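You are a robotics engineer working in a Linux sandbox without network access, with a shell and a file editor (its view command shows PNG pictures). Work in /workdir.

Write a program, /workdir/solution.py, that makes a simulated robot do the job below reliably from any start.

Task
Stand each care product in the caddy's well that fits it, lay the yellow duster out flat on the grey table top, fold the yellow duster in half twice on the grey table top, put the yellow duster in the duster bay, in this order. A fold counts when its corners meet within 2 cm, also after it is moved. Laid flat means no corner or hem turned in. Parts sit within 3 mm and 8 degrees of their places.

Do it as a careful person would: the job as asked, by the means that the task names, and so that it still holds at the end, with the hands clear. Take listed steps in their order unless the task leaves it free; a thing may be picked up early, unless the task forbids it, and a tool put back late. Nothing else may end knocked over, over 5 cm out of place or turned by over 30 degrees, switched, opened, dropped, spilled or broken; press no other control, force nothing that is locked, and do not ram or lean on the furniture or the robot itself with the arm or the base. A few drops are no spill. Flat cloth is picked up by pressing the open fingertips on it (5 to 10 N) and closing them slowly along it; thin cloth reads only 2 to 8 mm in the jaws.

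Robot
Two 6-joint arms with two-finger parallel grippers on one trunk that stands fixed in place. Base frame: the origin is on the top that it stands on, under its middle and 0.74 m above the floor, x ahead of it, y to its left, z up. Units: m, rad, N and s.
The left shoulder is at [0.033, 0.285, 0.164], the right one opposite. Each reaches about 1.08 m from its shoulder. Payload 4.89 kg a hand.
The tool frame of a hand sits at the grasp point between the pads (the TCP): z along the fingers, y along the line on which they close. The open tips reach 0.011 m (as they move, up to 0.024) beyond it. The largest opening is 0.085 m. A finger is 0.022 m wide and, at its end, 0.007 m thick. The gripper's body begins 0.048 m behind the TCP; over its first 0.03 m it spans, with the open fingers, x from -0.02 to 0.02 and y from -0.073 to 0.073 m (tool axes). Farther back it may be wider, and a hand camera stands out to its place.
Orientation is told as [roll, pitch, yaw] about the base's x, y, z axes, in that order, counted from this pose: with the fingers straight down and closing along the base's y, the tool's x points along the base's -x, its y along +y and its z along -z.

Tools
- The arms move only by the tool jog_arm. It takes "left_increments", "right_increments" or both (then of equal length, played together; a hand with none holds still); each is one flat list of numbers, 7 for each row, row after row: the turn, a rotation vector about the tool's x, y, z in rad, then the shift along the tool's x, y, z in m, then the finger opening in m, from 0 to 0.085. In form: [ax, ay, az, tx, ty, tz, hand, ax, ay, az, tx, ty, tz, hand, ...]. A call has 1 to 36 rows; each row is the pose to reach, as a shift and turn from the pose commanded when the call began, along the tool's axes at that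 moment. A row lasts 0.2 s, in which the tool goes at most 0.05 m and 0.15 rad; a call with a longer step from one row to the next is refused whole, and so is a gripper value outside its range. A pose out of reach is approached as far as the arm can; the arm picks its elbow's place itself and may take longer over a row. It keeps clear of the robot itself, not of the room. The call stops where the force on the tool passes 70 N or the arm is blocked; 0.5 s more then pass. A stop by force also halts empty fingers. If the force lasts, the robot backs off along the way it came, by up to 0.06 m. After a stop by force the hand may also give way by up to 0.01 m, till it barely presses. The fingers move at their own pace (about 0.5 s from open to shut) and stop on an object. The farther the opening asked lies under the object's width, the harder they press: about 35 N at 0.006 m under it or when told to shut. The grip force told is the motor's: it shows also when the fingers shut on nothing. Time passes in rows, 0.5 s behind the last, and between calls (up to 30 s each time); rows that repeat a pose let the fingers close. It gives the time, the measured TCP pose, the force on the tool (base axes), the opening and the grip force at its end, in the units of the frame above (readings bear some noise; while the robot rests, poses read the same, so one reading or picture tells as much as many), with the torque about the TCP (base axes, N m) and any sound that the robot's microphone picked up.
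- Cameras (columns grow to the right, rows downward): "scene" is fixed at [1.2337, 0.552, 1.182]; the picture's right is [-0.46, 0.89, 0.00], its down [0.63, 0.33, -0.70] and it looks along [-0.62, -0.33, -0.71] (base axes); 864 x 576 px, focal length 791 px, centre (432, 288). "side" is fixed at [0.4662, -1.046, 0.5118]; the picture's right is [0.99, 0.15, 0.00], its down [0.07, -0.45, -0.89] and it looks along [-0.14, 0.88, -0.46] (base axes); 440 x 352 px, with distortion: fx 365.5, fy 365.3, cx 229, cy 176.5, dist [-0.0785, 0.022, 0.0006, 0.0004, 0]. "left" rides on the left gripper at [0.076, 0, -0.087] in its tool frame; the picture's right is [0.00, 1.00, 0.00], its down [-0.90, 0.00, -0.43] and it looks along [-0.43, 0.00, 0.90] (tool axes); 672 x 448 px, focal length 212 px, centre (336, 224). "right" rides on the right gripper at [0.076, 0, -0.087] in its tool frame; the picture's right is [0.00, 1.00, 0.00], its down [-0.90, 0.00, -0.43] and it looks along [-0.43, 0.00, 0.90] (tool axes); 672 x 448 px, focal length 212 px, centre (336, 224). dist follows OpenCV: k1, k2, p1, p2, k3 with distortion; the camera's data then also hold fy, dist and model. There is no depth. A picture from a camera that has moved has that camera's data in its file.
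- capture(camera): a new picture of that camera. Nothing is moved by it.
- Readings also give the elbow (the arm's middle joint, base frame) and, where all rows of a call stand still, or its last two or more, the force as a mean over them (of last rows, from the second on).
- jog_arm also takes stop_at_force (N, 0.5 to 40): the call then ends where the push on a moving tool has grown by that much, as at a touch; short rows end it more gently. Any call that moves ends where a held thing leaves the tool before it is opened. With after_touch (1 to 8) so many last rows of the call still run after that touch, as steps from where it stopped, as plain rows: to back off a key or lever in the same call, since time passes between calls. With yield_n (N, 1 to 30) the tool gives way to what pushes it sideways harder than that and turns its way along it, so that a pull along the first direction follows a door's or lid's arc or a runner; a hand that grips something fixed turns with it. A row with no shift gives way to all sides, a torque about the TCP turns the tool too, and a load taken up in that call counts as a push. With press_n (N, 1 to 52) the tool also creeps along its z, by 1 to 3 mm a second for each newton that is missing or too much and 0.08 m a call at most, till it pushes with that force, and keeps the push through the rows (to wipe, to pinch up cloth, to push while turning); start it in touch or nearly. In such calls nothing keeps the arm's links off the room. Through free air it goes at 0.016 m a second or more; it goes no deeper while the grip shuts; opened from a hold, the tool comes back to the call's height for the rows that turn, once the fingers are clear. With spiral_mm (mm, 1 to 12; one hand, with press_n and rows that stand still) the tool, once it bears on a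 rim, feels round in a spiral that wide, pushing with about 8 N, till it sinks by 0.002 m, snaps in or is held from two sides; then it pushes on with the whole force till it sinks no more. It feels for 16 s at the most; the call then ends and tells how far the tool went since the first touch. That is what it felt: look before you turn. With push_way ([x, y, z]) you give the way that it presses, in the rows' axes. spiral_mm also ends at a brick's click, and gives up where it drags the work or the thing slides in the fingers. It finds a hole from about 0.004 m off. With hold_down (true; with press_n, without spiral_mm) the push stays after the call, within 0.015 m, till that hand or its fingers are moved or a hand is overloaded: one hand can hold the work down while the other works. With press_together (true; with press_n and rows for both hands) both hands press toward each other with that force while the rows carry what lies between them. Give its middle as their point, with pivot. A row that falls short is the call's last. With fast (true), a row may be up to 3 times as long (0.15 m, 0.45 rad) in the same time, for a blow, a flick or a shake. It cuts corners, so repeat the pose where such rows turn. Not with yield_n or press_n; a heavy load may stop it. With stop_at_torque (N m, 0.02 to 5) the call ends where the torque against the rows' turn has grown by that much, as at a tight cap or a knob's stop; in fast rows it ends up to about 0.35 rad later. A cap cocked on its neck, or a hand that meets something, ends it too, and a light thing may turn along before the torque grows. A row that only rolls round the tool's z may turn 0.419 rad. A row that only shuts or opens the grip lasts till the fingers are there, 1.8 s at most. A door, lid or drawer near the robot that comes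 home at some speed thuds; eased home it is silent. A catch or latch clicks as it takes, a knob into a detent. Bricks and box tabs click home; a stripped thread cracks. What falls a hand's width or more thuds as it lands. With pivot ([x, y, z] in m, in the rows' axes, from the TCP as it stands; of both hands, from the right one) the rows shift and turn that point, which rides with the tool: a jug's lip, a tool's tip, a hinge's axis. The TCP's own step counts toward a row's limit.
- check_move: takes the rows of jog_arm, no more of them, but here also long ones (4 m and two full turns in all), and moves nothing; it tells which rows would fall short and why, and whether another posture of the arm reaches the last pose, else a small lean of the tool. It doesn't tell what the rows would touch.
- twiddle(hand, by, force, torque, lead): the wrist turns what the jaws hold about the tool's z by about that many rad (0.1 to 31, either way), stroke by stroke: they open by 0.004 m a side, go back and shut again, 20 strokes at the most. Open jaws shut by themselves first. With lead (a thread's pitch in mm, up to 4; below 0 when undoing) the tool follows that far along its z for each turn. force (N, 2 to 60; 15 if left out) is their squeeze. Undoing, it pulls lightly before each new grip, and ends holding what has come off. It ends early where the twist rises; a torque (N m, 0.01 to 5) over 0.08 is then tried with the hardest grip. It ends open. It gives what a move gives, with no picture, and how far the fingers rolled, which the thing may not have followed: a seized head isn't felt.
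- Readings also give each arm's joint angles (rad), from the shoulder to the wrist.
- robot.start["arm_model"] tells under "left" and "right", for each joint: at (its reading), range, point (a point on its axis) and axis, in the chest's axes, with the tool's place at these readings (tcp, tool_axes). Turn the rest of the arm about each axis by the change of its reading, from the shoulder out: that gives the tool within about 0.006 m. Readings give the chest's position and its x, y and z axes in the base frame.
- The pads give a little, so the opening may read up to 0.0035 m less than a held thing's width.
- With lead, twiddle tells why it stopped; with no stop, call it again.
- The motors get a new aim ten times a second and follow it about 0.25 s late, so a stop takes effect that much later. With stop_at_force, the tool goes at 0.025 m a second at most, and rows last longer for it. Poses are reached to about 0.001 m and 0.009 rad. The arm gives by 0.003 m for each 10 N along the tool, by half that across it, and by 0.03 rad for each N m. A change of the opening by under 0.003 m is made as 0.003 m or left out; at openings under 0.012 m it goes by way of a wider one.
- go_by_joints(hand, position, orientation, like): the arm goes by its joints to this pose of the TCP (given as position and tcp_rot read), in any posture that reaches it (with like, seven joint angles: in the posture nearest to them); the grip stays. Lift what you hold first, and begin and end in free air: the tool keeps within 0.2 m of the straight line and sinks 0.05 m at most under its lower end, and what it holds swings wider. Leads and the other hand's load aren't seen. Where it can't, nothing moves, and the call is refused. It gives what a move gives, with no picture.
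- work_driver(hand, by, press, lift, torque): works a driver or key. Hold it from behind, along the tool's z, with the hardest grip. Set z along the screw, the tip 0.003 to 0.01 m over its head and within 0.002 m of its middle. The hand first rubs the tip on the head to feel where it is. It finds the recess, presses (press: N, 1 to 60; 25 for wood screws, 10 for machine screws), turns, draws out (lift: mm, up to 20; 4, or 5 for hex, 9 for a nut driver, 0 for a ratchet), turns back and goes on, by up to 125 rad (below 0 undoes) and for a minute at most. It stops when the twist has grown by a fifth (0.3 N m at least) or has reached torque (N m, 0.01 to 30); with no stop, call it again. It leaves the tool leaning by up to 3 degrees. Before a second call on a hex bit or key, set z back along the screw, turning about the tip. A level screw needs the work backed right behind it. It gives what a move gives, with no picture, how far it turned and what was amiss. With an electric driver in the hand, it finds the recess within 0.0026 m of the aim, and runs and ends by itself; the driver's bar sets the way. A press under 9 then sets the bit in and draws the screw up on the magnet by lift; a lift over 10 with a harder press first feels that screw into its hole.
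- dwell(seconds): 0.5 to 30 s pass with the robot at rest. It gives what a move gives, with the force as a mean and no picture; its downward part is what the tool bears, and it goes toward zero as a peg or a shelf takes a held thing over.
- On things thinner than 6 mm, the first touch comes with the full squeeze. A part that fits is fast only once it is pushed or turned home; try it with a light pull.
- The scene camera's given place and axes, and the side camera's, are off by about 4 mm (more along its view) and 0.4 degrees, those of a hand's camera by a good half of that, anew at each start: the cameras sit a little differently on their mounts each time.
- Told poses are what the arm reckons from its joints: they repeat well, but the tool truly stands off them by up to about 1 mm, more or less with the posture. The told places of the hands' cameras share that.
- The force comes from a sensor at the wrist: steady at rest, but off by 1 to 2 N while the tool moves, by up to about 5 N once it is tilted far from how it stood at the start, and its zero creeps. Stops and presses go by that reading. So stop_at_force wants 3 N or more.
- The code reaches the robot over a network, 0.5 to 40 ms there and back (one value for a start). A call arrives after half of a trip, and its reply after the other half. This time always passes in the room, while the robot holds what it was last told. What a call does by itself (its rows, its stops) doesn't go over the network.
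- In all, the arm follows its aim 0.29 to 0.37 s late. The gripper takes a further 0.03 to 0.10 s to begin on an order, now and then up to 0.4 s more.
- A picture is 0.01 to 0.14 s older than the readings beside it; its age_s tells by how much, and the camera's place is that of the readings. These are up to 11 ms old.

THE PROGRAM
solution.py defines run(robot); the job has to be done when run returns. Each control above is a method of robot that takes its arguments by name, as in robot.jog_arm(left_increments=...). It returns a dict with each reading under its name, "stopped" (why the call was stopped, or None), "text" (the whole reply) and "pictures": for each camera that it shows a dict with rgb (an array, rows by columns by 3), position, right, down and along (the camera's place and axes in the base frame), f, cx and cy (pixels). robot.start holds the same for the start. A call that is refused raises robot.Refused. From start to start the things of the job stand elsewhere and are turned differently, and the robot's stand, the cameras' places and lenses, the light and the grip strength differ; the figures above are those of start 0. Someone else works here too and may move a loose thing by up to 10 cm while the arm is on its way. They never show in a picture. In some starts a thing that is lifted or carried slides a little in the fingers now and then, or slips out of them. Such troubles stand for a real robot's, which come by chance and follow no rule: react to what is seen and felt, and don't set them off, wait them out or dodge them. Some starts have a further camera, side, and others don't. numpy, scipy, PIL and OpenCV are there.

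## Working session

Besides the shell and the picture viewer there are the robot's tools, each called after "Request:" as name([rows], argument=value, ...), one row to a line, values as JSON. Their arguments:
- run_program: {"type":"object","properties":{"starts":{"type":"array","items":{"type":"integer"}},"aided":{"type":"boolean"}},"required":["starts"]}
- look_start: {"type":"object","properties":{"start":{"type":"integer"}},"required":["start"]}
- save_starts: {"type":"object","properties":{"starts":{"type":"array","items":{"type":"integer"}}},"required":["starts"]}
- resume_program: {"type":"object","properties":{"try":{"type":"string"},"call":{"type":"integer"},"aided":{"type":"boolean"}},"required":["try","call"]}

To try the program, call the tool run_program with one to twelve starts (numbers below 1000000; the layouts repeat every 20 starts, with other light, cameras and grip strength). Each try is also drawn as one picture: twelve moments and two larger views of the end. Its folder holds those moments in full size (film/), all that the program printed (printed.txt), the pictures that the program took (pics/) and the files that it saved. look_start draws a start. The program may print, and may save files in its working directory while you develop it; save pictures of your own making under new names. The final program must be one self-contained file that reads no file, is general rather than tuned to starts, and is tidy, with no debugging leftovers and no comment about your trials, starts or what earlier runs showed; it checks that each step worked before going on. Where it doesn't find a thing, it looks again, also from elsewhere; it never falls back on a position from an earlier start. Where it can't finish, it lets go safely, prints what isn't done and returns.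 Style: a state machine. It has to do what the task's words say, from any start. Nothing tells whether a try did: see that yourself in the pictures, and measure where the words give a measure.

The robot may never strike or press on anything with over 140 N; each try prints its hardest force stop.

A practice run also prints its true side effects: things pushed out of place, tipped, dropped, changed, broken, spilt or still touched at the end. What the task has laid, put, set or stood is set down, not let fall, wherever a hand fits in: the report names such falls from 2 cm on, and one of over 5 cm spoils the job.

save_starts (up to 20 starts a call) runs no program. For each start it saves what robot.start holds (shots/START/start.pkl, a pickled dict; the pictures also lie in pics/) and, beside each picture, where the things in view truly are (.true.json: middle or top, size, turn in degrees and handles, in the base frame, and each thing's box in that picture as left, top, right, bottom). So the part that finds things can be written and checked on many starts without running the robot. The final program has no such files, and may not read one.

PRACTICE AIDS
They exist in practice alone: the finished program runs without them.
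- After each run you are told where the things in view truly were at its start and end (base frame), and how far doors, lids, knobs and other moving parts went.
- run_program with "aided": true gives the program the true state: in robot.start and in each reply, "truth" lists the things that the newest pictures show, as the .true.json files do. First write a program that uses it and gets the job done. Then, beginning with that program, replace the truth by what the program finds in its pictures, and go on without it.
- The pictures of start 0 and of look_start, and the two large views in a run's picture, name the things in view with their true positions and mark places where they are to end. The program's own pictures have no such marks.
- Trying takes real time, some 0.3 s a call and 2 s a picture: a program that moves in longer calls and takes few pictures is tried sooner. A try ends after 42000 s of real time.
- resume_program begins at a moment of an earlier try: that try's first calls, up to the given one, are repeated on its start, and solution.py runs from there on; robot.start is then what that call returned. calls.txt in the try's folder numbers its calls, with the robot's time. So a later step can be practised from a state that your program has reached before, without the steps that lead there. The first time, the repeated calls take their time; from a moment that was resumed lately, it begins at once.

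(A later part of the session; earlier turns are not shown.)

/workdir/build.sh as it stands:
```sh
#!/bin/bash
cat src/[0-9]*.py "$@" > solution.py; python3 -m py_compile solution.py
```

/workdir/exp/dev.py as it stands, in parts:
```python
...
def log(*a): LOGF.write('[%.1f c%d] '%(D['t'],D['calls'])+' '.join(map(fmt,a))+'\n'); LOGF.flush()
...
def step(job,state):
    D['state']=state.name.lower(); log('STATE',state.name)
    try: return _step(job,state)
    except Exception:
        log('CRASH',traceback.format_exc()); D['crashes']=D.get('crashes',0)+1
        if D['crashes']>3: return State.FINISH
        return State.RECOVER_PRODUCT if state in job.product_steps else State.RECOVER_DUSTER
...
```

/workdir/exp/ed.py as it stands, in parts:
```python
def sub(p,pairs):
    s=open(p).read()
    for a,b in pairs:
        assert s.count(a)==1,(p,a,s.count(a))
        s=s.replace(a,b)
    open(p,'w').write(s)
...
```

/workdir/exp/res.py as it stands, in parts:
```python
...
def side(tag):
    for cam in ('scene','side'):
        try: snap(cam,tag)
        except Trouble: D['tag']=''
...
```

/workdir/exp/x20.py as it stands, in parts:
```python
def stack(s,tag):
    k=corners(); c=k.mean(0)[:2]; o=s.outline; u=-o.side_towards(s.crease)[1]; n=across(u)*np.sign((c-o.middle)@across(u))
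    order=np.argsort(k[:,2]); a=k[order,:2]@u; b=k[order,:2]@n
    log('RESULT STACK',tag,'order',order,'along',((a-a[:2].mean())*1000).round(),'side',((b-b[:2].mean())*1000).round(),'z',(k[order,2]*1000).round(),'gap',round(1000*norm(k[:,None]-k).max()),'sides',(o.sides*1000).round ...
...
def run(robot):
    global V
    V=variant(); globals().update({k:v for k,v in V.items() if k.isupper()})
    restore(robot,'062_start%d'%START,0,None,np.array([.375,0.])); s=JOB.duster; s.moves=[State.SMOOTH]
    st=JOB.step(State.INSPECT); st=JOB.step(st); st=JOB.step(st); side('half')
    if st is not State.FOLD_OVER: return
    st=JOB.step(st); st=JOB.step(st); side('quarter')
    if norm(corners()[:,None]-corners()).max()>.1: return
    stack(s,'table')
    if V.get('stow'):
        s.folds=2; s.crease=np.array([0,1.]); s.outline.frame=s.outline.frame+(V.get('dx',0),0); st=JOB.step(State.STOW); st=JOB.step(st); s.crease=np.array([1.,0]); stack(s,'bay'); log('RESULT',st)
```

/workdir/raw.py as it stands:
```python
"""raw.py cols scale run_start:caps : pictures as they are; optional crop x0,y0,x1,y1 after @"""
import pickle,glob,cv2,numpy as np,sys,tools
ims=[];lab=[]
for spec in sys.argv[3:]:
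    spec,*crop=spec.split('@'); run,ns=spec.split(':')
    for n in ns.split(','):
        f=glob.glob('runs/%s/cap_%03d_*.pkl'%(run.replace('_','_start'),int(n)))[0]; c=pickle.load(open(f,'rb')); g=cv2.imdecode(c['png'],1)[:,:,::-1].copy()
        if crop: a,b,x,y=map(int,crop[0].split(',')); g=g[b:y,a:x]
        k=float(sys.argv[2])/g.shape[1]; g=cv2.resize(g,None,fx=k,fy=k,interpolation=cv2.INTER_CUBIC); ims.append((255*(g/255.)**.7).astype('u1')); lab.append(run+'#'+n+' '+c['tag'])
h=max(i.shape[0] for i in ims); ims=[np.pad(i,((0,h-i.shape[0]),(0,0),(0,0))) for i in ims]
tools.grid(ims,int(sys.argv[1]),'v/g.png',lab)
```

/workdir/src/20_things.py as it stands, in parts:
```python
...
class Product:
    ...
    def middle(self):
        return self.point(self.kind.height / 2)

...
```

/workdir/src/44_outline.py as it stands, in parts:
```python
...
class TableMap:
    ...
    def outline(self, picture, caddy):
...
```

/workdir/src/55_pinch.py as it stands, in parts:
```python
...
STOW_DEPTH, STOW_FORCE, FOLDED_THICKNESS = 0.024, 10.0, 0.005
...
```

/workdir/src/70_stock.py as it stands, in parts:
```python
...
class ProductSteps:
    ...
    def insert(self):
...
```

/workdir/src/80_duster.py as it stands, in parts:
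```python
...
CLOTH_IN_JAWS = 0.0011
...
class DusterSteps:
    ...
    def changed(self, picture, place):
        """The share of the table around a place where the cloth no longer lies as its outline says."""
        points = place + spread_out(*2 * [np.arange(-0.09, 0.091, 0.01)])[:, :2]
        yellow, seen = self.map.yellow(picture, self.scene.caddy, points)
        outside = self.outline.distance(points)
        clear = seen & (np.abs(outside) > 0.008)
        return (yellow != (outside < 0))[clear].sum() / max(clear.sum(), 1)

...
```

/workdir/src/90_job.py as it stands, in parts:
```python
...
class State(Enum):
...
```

View /workdir/v/g.png

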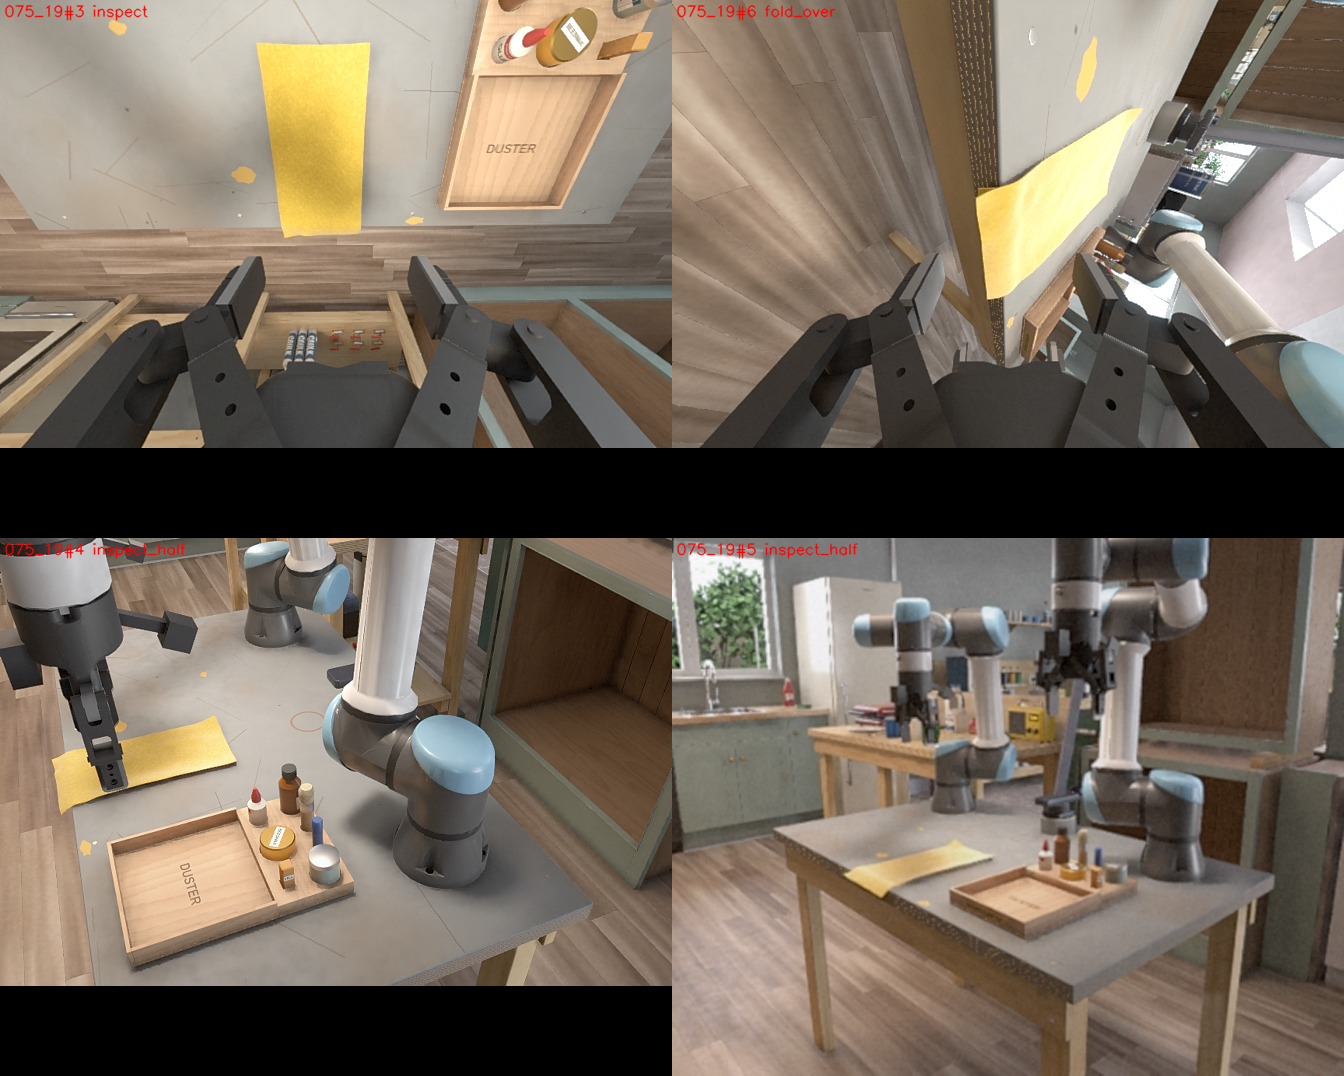

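```bash
cd /workdir; cat exp/ed.py; python3 - <<'E'
import sys; sys.path.insert(0,'exp')
from ed import *
sub('src/80_duster.py',"clear = seen & (np.abs(outside) > 0.008)","clear = seen & (np.abs(outside) > 0.008) & (points[:, 0] < self.scene.table[1, 0] - 0.005)")
E
grep -n "clear = seen" src/80_duster.py; echo "stow=1,dx=-.012,BULGE=.007" > exp/queue.txt; ./build.sh exp/dev.py exp/res.py exp/x20.py; ls exp/TRUST_TRUTH
```

```text
def sub(p,pairs):
    s=open(p).read()
    for a,b in pairs:
        assert s.count(a)==1,(p,a,s.count(a))
        s=s.replace(a,b)
    open(p,'w').write(s)
def between(p,a,b,new):
    s=open(p).read(); i=s.index(a); j=s.index(b,i); open(p,'w').write(s[:i]+new+s[j:])
266:        clear = seen & (np.abs(outside) > 0.008)
exp/TRUST_TRUTH
Traceback (most recent call last):
  File "<stdin>", line 3, in <module>
TypeError: sub() takes 2 positional arguments but 3 were given
```

```bash
cd /workdir; python3 - <<'E'
import sys; sys.path.insert(0,'exp')
from ed import *
sub('src/80_duster.py',[("clear = seen & (np.abs(outside) > 0.008)","clear = seen & (np.abs(outside) > 0.008) & (points[:, 0] < self.scene.table[1, 0] - 0.005)")])
E
grep -n "clear = seen" src/80_duster.py; ./build.sh exp/dev.py exp/res.py exp/x20.py
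```

```text
266:        clear = seen & (np.abs(outside) > 0.008) & (points[:, 0] < self.scene.table[1, 0] - 0.005)
```

Request:
resume_program(try="062_start19", call=172, aided=true)

```text
start 19: the program ran to its end; ended at 376 s after 39 calls; force stops 0; side effects: none; picture: runs/076_start19/film.png
truly, at the start (base frame, m): oak oil bottle middle [0.39, -0.302, 0.053], turned -90.0 degrees; touch-up paint pot middle [0.503, -0.133, 0.03], turned -31.0 degrees; wax brush middle [0.332, -0.246, 0.053], turned 77.0 degrees; scratch pen middle [0.276, -0.241, 0.038], turned 125.0 degrees; beeswax tin middle [0.123, -0.178, 0.022], turned 69.0 degrees; glue bottle middle [0.195, -0.288, 0.044], turned 85.0 degrees; wax filler stick middle [0.469, -0.42, 0.03], turned -134.0 degrees; yellow duster middle [0.408, -0.003, 0.016], its own corners [[0.422, -0.109, 0.001], [0.369, 0.0, 0.001], [0.432, 0.117, 0.001], [0.494, -0.067, 0.001]], 32% lying open; grey table top top [0.25, 0.0, 0.0], turned 90.0 degrees; duster bay top [0.442, 0.33, 0.006], turned 90.0 degrees; oak caddy middle [0.385, 0.33, 0.017], turned 90.0 degrees
truly, at the end (base frame, m): oak oil bottle middle [0.251, 0.249, 0.059], turned -89.0 degrees; touch-up paint pot middle [0.255, 0.408, 0.036], turned -30.0 degrees; wax brush middle [0.242, 0.305, 0.059], turned 18.0 degrees; scratch pen middle [0.242, 0.349, 0.044], turned 6.0 degrees; beeswax tin middle [0.302, 0.33, 0.028], turned 55.0 degrees; glue bottle middle [0.311, 0.256, 0.05], turned 39.0 degrees; wax filler stick middle [0.313, 0.403, 0.036], turned -180.0 degrees; yellow duster middle [0.369, -0.024, 0.004], its own corners [[0.298, -0.103, 0.005], [0.298, -0.092, 0.003], [0.289, -0.097, 0.011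], [0.285, -0.102, 0.001]], 27% lying open; grey table top top [0.25, 0.0, 0.0], turned 90.0 degrees; duster bay top [0.442, 0.33, 0.006], turned 90.0 degrees; oak caddy middle [0.385, 0.33, 0.017], turned 90.0 degrees
stow: the duster was not pinched
```

```bash
cd /workdir; tail -42 runs/076_start19/log.txt | cut -c1-380; ls runs/076_start19
```

```text
[346.1 c15]   jog 13   l [0.6524, 0.0565, 0.054, -1.334, -0.195, -0.873] w 0.0788 F [1.0, -2.5, -2.6] r [0.6532, -0.0799, 0.0541, 1.351, -0.197, 0.878] w 0.0784 F [-0.2, 0.5, 0.2]
[346.1 c16]   cap 6 right fold_over
[346.1 c16]   changed 0.0s 0.1176
[347.8 c17]   jog 3   l [0.59, 0.0527, -0.0022, -1.332, -0.197, -0.873] w 0.0788 F [1.4, -3.2, -2.6] r [0.5909, -0.0775, -0.002, 1.351, -0.197, 0.879] w 0.0784 F [0.1, 0.4, 0.0]
[351.1 c18]   jog 13   l [0.6216, 0.0563, 0.0228, -1.331, -0.195, -0.873] w 0.0022 F [-0.8, -3.1, 1.5] r [0.6227, -0.0806, 0.0242, 1.349, -0.194, 0.88] w 0.003 F [-2.3, 0.7, 7.0]
[351.1 c19]   cap 7 right fold_over_pinched
[351.1 c20]   cap 8 left fold_over_pinched
[351.1 c20] RESULT fold_over 1 pinched w [3.0, 2.2] gap 320 [[3, -2, -2], [3, -2, -1], [3, 0, 29], [-1, 2, 28]]
[353.1 c21]   jog 5   l [0.5425, 0.0554, 0.1229, -1.422, -0.266, -0.48] w 0.0022 F [0.7, -1.8, -1.4] r [0.544, -0.0813, 0.1232, 1.442, -0.269, 0.489] w 0.0022 F [0.0, 1.0, -0.4]
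[353.1 c21]   draw_taut 0.0s [[0.0, 0.0, 0.0], [0.0, 0.0, 0.0]]
[356.6 c22]   jog 14   l [0.3049, 0.0531, 0.0349, -1.688, -0.267, 0.471] w 0.0022 F [-0.7, 1.4, 2.1] r [0.3071, -0.0826, 0.0362, 1.718, -0.272, -0.464] w 0.0022 F [0.8, -0.1, 1.4]
[356.6 c23]   cap 9 right fold_over_laid
[356.6 c24]   cap 10 left fold_over_laid
[356.6 c24] RESULT fold_over 1 laid w [2.2, 2.2] gap 30 [[-5, -4, 13], [-1, 12, 10], [5, -4, 31], [1, -3, 36]]
[358.8 c25]   jog 6   l [0.2756, 0.0531, 0.0348, -1.688, -0.269, 0.473] w 0.0185 F [-0.9, 1.3, 1.3] r [0.2773, -0.0837, 0.0359, 1.722, -0.27, -0.464] w 0.0178 F [0.6, 0.4, 0.9]
[358.8 c26]   cap 11 right fold_over_released
[358.8 c27]   cap 12 left fold_over_released
[358.8 c27] RESULT fold_over 1 released w [17.8, 18.5] gap 17 [[4, -3, 6], [5, 8, 3], [-1, -2, 10], [-9, -2, 1]]
[360.2 c28]   jog 3   l [0.2407, 0.0758, 0.1028, -1.688, -0.269, 0.471] w 0.0185 F [-1.2, 1.2, 1.3] r [0.2444, -0.1083, 0.1049, 1.724, -0.272, -0.464] w 0.0178 F [0.3, 0.3, 1.3]
[360.2 c28] STATE INSPECT
[363.8 c29]   jog 14   l [0.4996, 0.5001, 0.3994, -0.002, 0.005, -0.002] w 0.0851 F [0.2, 0.2, -0.6] r [0.4058, -0.0145, 0.2288, 0.002, 0.002, 0.002] w 0.0851 F [-0.8, 0.7, 0.2]
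[363.8 c30]   cap 13 right inspect
[363.8 c30]   find 0.4s area 0.278 cut 0.00 sides [170.0, 165.0, 169.0, 165.0] dent 4 corners [[[0.286, -0.098], 87], [[0.456, -0.1], 85], [[0.456, 0.071], 86], [[0.288, 0.069], 89]] TRUE 0.27 0.021 [[0.297, -0.094, 0.006], [0.298, -0.083, 0.003], [0.292, -0.093, 0.01], [0.284, -0.093, 0.001]] pairs [6.0, 11.0, 12.0, 14.0, 14.0, 17.0]
[363.8 c30] FOLDED? 2 True gap 17 [[4.25, -3.25, 1.0], [5.25, 7.75, -2.0], [-0.75, -2.25, 5.0], [-8.75, -2.25, -4.0]]
[363.8 c31]   cap 14 scene inspect_quarter
[363.8 c32]   cap 15 side inspect_quarter
[363.8 c32] RESULT STACK table order [3, 1, 0, 2] along [-7.0, 7.0, 6.0, 1.0] side [5.0, -5.0, 6.0, 5.0] z [1.0, 3.0, 6.0, 10.0] gap 17 sides [170.0, 165.0, 169.0, 165.0] dent 4 top 0.021
[363.8 c32] STATE STOW
[363.8 c32]   best_plan 0.1s [[left, [0.3614, 0.0441], [-0.0052, -1.0], 0.0, [0.3614, 0.0441, 0.0244, -0.0052, 0.0, 0.0], [0.4413, 0.4063, 0.0382, 0.0012, 0.0, -0.15]]]
[368.0 c33]   jog 13   l [0.3598, 0.0601, 0.0928, -0.002, -0.002, 0.004] w 0.0326 F [-0.1, 0.3, -0.7] r [0.4999, -0.5025, 0.3981, -0.002, 0.003, 0.007] w 0.0851 F [-0.5, 0.8, 0.1]
[368.0 c34]   cap 16 left stow
[368.0 c34]   changed 0.0s 0.0041
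[369.6 c35]   jog 3   l [0.3612, 0.064, 0.0288, -0.004, 0.0, -0.155] w 0.0326 F [0.2, -0.5, 0.4]
[372.5 c36]   jog 11 {'press_n': 10.0, 'push_way': [0.0, 0.15625000000000003, 0.9877175393299444]}  l [0.3612, 0.052, 0.0252, -0.005, 0.004, -0.305] w 0.0007 F [-0.3, 2.6, 9.4]
[372.5 c37]   cap 17 left stow_pinched
[372.5 c37] RESULT stow 2 pinched w [0.7] gap 16 [[1, -9, -1], [0, -9, 0], [-3, -3, 1], [1, -8, 0]]
[372.5 c37] PRINT stow: the duster was not pinched
[372.5 c37] STATE RECOVER_DUSTER
[374.5 c38]   jog 1   l [0.3617, 0.0518, 0.0264, -0.003, 0.001, -0.304] w 0.0326 F [-0.4, 0.4, 3.8]
[375.9 c39]   jog 3   l [0.3604, 0.0523, 0.1399, -0.003, 0.001, -0.304] w 0.0318 F [-0.4, -0.3, 0.1]
[375.9 c39] RESULT STACK bay order [3, 1, 0, 2] along [-6.0, 6.0, 7.0, -2.0] side [5.0, -5.0, 6.0, 0.0] z [1.0, 3.0, 5.0, 11.0] gap 17 sides [170.0, 165.0, 169.0, 165.0] dent 14 top 0.021
[375.9 c39] RESULT State.INSPECT
calls.txt
cap_001_inspect.pkl
cap_002_fold.pkl
cap_003_inspect.pkl
cap_004_inspect_half.pkl
cap_005_inspect_half.pkl
cap_006_fold_over.pkl
cap_007_fold_over_pinched.pkl
cap_008_fold_over_pinched.pkl
cap_009_fold_over_laid.pkl
cap_010_fold_over_laid.pkl
cap_011_fold_over_released.pkl
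cap_012_fold_over_released.pkl
cap_013_inspect.pkl
cap_014_inspect_quarter.pkl
cap_015_inspect_quarter.pkl
cap_016_stow.pkl
cap_017_stow_pinched.pkl
film
film.png
log.txt
pics
printed.txt
solution.py
```

```bash
cd /workdir; python3 raw.py 3 560 076_19:7,8,9,11,13,16,17 076_19:14@0,180,420,460 076_19:15@80,160,300,307
```

```text
(no output)
```

View /workdir/v/g.png

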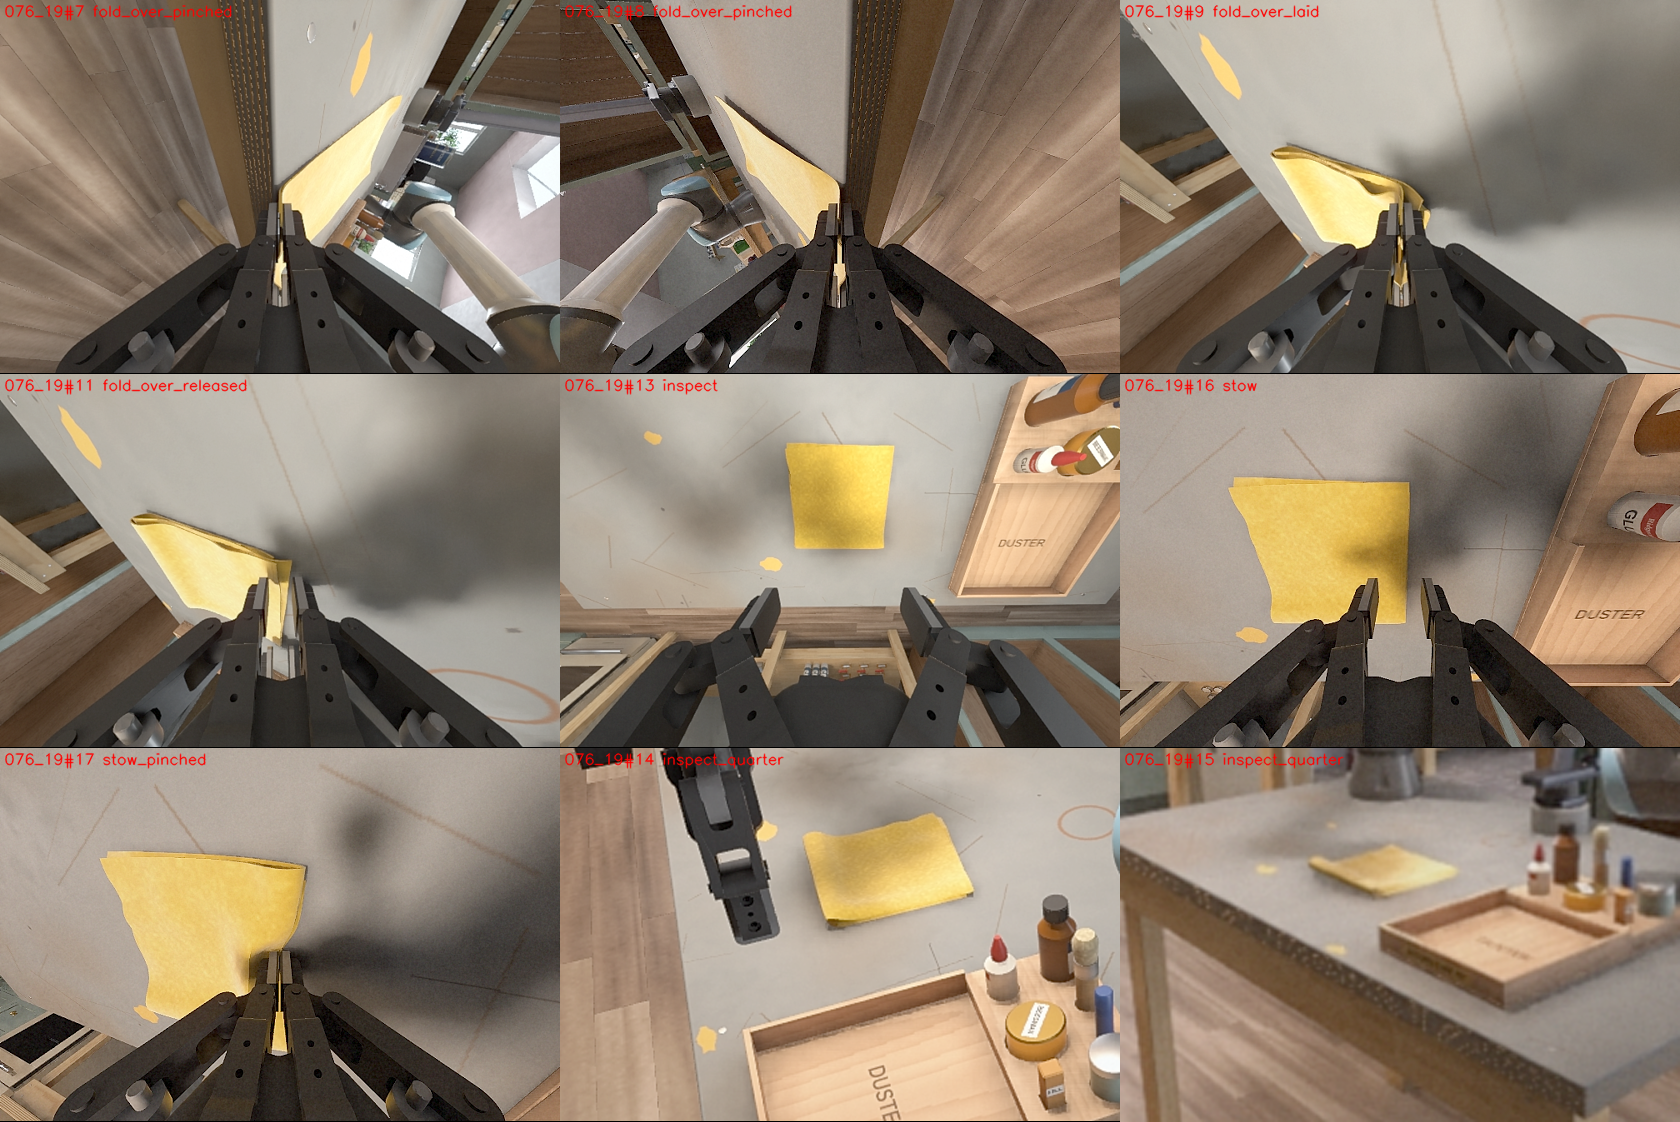

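```bash
cd /workdir; python3 - <<'E'
import sys; sys.path.insert(0,'exp')
from ed import *
sub('exp/x20.py',[("""    if V.get('stow'):
        s.folds=2; s.crease=np.array([0,1.]); s.outline.frame=s.outline.frame+(V.get('dx',0),0); st=JOB.step(State.STOW); st=JOB.step(st); s.crease=np.array([1.,0]); stack(s,'bay'); log('RESULT',st)
""","""    for step in V.get('steps',()):
        globals().update(FOLDED_THICKNESS=step,CLOTH_IN_JAWS=.004); s.doubted=False
        s.folds=2; s.crease=np.array([0,1.]); s.outline.frame=s.outline.frame+(V.get('dx',0),0); st=JOB.step(State.STOW)
        if st is State.RECOVER_DUSTER: st=JOB.step(st)
        s.doubted=False; st=JOB.step(st); s.crease=np.array([1.,0]); stack(s,'after %s'%step); log('RESULT',st)
        if s.outline.middle[1]>.2 or st is not State.STOW: break
    side('end')
""")])
E
echo "steps=(.003,.0015,.0001),dx=-.012,BULGE=.007" > exp/queue.txt; ./build.sh exp/dev.py exp/res.py exp/x20.py
```

```text
(no output)
```

Request:
resume_program(try="062_start19", call=172, aided=true)

```text
start 19: the program ran to its end; ended at 397 s after 53 calls; force stops 0; side effects: none; picture: runs/077_start19/film.png
truly, at the start (base frame, m): oak oil bottle middle [0.39, -0.302, 0.053], turned -90.0 degrees; touch-up paint pot middle [0.503, -0.133, 0.03], turned -31.0 degrees; wax brush middle [0.332, -0.246, 0.053], turned 77.0 degrees; scratch pen middle [0.276, -0.241, 0.038], turned 125.0 degrees; beeswax tin middle [0.123, -0.178, 0.022], turned 69.0 degrees; glue bottle middle [0.195, -0.288, 0.044], turned 85.0 degrees; wax filler stick middle [0.469, -0.42, 0.03], turned -134.0 degrees; yellow duster middle [0.408, -0.003, 0.016], its own corners [[0.422, -0.109, 0.001], [0.369, 0.0, 0.001], [0.432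, 0.117, 0.001], [0.494, -0.067, 0.001]], 32% lying open; grey table top top [0.25, 0.0, 0.0], turned 90.0 degrees; duster bay top [0.442, 0.33, 0.006], turned 90.0 degrees; oak caddy middle [0.385, 0.33, 0.017], turned 90.0 degrees
truly, at the end (base frame, m): oak oil bottle middle [0.251, 0.249, 0.059], turned -89.0 degrees; touch-up paint pot middle [0.255, 0.408, 0.036], turned -30.0 degrees; wax brush middle [0.242, 0.305, 0.059], turned 18.0 degrees; scratch pen middle [0.242, 0.349, 0.044], turned 6.0 degrees; beeswax tin middle [0.302, 0.33, 0.028], turned 55.0 degrees; glue bottle middle [0.311, 0.256, 0.05], turned 39.0 degrees; wax filler stick middle [0.313, 0.403, 0.036], turned -180.0 degrees; yellow duster middle [0.374, 0.037, 0.005], its own corners [[0.287, -0.025, 0.005], [0.289, -0.02, 0.003], [0.272, 0.001, 0.005], [0.275, -0.02, 0.001]], 26% lying open; grey table top top [0.25, 0.0, 0.0], turned 90.0 degrees; duster bay top [0.442, 0.33, 0.006], turned 90.0 degrees; oak caddy middle [0.385, 0.33, 0.017], turned 90.0 degrees
stow: the duster has slipped
stow: the duster was not pinched
The fold is not true, so the duster is opened again.
```

```bash
cd /workdir; grep -E "RESULT|PRINT|press_n|find" runs/077_start19/log.txt | cut -c1-330; ls runs/077_start19 | grep cap | tail -12
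```

```text
[317.9 c2]   find 0.4s area 1.035 cut 0.00 sides [325.0, 324.0, 323.0, 324.0] dent 7 corners [[[0.241, -0.184], 90], [[0.571, -0.192], 86], [[0.568, 0.137], 86], [[0.252, 0.133], 93]] TRUE 1.0 0.007 [[0.239, -0.183, 0.001], [0.252, 0.136, 0.001], [0.569, 0.136, 0.001], [0.566, -0.192, 0.007]] pairs [317.0, 319.0, 327.0, 328.0, 4
[329.6 c6]   jog 11 {'press_n': 7.0}  l [0.553, -0.0296, 0.0259, -0.026, -0.005, -0.002] w 0.0022 F [0.5, 0.4, 5.6] r [0.2622, -0.0208, 0.0253, -0.029, 0.005, 0.003] w 0.0022 F [-1.6, -1.2, 9.2]
[341.8 c12]   find 0.4s area 0.525 cut 0.00 sides [164.0, 324.0, 166.0, 319.0] dent 7 corners [[[0.296, -0.098], 84], [[0.627, -0.093], 81], [[0.611, 0.067], 90], [[0.295, 0.069], 85]] TRUE 0.53 0.015 [[0.299, -0.091, 0.015], [0.302, -0.083, 0.01], [0.615, -0.09, -0.011], [0.624, -0.091, -0.002]] pairs [10.0, 13.0, 314.0, 317.0,
[351.0 c20] RESULT fold_over 1 pinched w [2.2, 2.2] gap 319 [[4, -1, 1], [4, -1, 0], [2, 1, 30], [-2, 2, 27]]
[356.4 c24] RESULT fold_over 1 laid w [2.2, 2.2] gap 29 [[-5, -1, 15], [-3, 6, 9], [5, -3, 32], [2, -2, 36]]
[358.6 c27] RESULT fold_over 1 released w [17.8, 17.8] gap 14 [[4, -1, 4], [5, 4, 2], [-1, -1, 9], [-8, -1, 1]]
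[363.5 c30]   find 0.4s area 0.279 cut 0.00 sides [171.0, 165.0, 167.0, 166.0] dent 4 corners [[[0.285, -0.096], 90], [[0.454, -0.101], 86], [[0.457, 0.071], 85], [[0.29, 0.071], 91]] TRUE 0.27 0.021 [[0.295, -0.092, 0.004], [0.296, -0.087, 0.002], [0.29, -0.092, 0.009], [0.283, -0.092, 0.001]] pairs [5.0, 7.0, 10.0, 11.0, 12.0,
[363.5 c32] RESULT STACK table order [3, 1, 0, 2] along [-6.0, 6.0, 6.0, 1.0] side [3.0, -3.0, 2.0, 2.0] z [1.0, 2.0, 4.0, 9.0] gap 14 sides [171.0, 165.0, 167.0, 166.0] dent 4 top 0.021
[372.4 c36]   jog 11 {'press_n': 10.0, 'push_way': [-1.0842021724855044e-19, 0.09375, 0.9955957701296244]}  l [0.3613, 0.054, 0.0257, -0.017, -0.002, -0.305] w 0.0067 F [-0.4, 2.8, 8.1]
[372.4 c37] RESULT stow 2 pinched w [6.7] gap 27 [[-3, -5, 0], [-3, -5, 0], [-14, 17, -2], [-3, -5, 0]]
[374.3 c38] PRINT stow: the duster has slipped
[379.9 c42]   find 0.4s area 0.278 cut 0.00 sides [168.0, 163.0, 168.0, 171.0] dent 9 corners [[[0.277, -0.027], 108], [[0.433, -0.054], 95], [[0.47, 0.11], 85], [[0.309, 0.144], 86], [[0.271, -0.001], 144]] TRUE 0.26 0.022 [[0.285, -0.028, 0.006], [0.287, -0.023, 0.003], [0.27, -0.003, 0.006], [0.273, -0.024, 0.001]] pairs [6.0
[379.9 c42] RESULT STACK after 0.003 order [3, 1, 0, 2] along [-7.0, 7.0, 6.0, -15.0] side [2.0, -2.0, 3.0, -18.0] z [1.0, 3.0, 6.0, 6.0] gap 29 sides [168.0, 163.0, 168.0, 171.0] dent 9 top 0.022
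[379.9 c42] RESULT State.STOW
[388.3 c46]   jog 11 {'press_n': 10.0, 'push_way': [0.0, 0.046875, 0.9989007630265382]}  l [0.373, 0.106, 0.0263, -0.218, -0.008, -0.311] w 0.0033 F [-1.9, 1.0, 10.0]
[388.3 c47] RESULT stow 2 pinched w [3.3] gap 28 [[1, -6, 0], [0, -7, 0], [1, -7, 0], [1, -7, 0]]
[388.3 c47] PRINT stow: the duster was not pinched
[396.1 c51]   find 0.4s area 0.276 cut 0.00 sides [169.0, 163.0, 168.0, 167.0] dent 11 corners [[[0.281, -0.024], 113], [[0.432, -0.063], 89], [[0.479, 0.101], 84], [[0.322, 0.143], 87], [[0.274, 0.004], 142]] TRUE 0.26 0.025 [[0.287, -0.025, 0.005], [0.289, -0.02, 0.003], [0.272, 0.001, 0.005], [0.275, -0.02, 0.001]] pairs [6.0
[396.1 c51] PRINT The fold is not true, so the duster is opened again.
[396.1 c51] RESULT STACK after 0.0015 order [3, 1, 0, 2] along [-7.0, 7.0, 6.0, -16.0] side [2.0, -2.0, 3.0, -17.0] z [1.0, 3.0, 5.0, 5.0] gap 30 sides [169.0, 163.0, 168.0, 167.0] dent 11 top 0.025
[396.1 c51] RESULT State.HANG
cap_012_fold_over_released.pkl
cap_013_inspect.pkl
cap_014_inspect_quarter.pkl
cap_015_inspect_quarter.pkl
cap_016_stow.pkl
cap_017_stow_pinched.pkl
cap_018_inspect.pkl
cap_019_stow.pkl
cap_020_stow_pinched.pkl
cap_021_inspect.pkl
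cap_022_inspect_end.pkl
cap_023_inspect_end.pkl
```

```bash
cd /workdir; python3 raw.py 3 560 077_19:13,16,17,18,19,20,21 077_19:22@0,180,420,460 077_19:23@80,160,300,307; sed -n '/STATE STOW/,$p' runs/077_start19/log.txt | grep -E "jog|best" | cut -c1-300
```

```text
[363.5 c32]   best_plan 0.1s [[left, [0.361, 0.045], [-0.018, -0.9998], 0.0, [0.361, 0.045, 0.0244, -0.018, 0.0, 0.0], [0.4413, 0.4063, 0.0382, 0.0012, 0.0, -0.15]]]
[367.8 c33]   jog 13   l [0.3602, 0.0613, 0.0935, -0.021, -0.004, 0.005] w 0.0326 F [-0.2, 0.7, -0.4] r [0.4988, -0.502, 0.3978, -0.004, 0.001, 0.007] w 0.0847 F [-0.5, 0.8, 0.2]
[369.5 c35]   jog 3   l [0.3603, 0.0636, 0.0277, -0.019, 0.0, -0.091] w 0.0326 F [0.3, 0.3, -0.1]
[372.4 c36]   jog 11 {'press_n': 10.0, 'push_way': [-1.0842021724855044e-19, 0.09375, 0.9955957701296244]}  l [0.3613, 0.054, 0.0257, -0.017, -0.002, -0.305] w 0.0067 F [-0.4, 2.8, 8.1]
[374.3 c38]   jog 6   l [0.3669, 0.0894, 0.0835, -0.302, 0.004, 0.005] w 0.0019 F [-0.3, 0.4, -1.1]
[375.4 c39]   jog 1   l [0.367, 0.0893, 0.0836, -0.304, 0.004, 0.004] w 0.0318 F [0.2, 0.5, -0.5]
[376.6 c40]   jog 2   l [0.3669, 0.0892, 0.1395, -0.304, 0.002, 0.004] w 0.0318 F [-0.1, 0.2, -0.3]
[379.9 c41]   jog 12   l [0.499, 0.4996, 0.4005, -0.002, 0.002, -0.004] w 0.0851 F [-0.2, -0.2, -0.5] r [0.3996, -0.015, 0.2285, -0.002, 0.003, -0.003] w 0.0847 F [-0.5, 0.6, 0.5]
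[379.9 c42]   best_plan 0.1s [[left, [0.3714, 0.0986], [-0.2166, -0.9763], 0.0, [0.3714, 0.0986, 0.0244, -0.2184, 0.0, 0.0], [0.4413, 0.4063, 0.0382, 0.0012, 0.0, -0.15]]]
[383.7 c43]   jog 12   l [0.3735, 0.1138, 0.0941, -0.218, 0.0, 0.002] w 0.0318 F [0.1, 0.4, -0.6] r [0.4989, -0.5018, 0.3979, -0.002, 0.003, 0.009] w 0.0847 F [-0.1, 0.7, 0.0]
[385.4 c45]   jog 3   l [0.3743, 0.1153, 0.0271, -0.218, 0.0, -0.042] w 0.0318 F [0.1, 0.2, 0.0]
[388.3 c46]   jog 11 {'press_n': 10.0, 'push_way': [0.0, 0.046875, 0.9989007630265382]}  l [0.373, 0.106, 0.0263, -0.218, -0.008, -0.311] w 0.0033 F [-1.9, 1.0, 10.0]
[390.5 c48]   jog 1   l [0.3734, 0.1053, 0.0295, -0.219, -0.012, -0.314] w 0.0318 F [0.0, -0.3, 3.1]
[391.8 c49]   jog 3   l [0.3716, 0.1058, 0.1329, -0.218, -0.003, -0.302] w 0.0318 F [-0.2, -0.2, 0.3]
[396.1 c50]   jog 13   l [0.5004, 0.4991, 0.4006, -0.003, 0.002, 0.0] w 0.0851 F [0.2, 0.4, -1.1] r [0.3978, 0.0403, 0.2289, -0.002, 0.002, 0.002] w 0.0847 F [-0.3, 0.4, 0.2]
```

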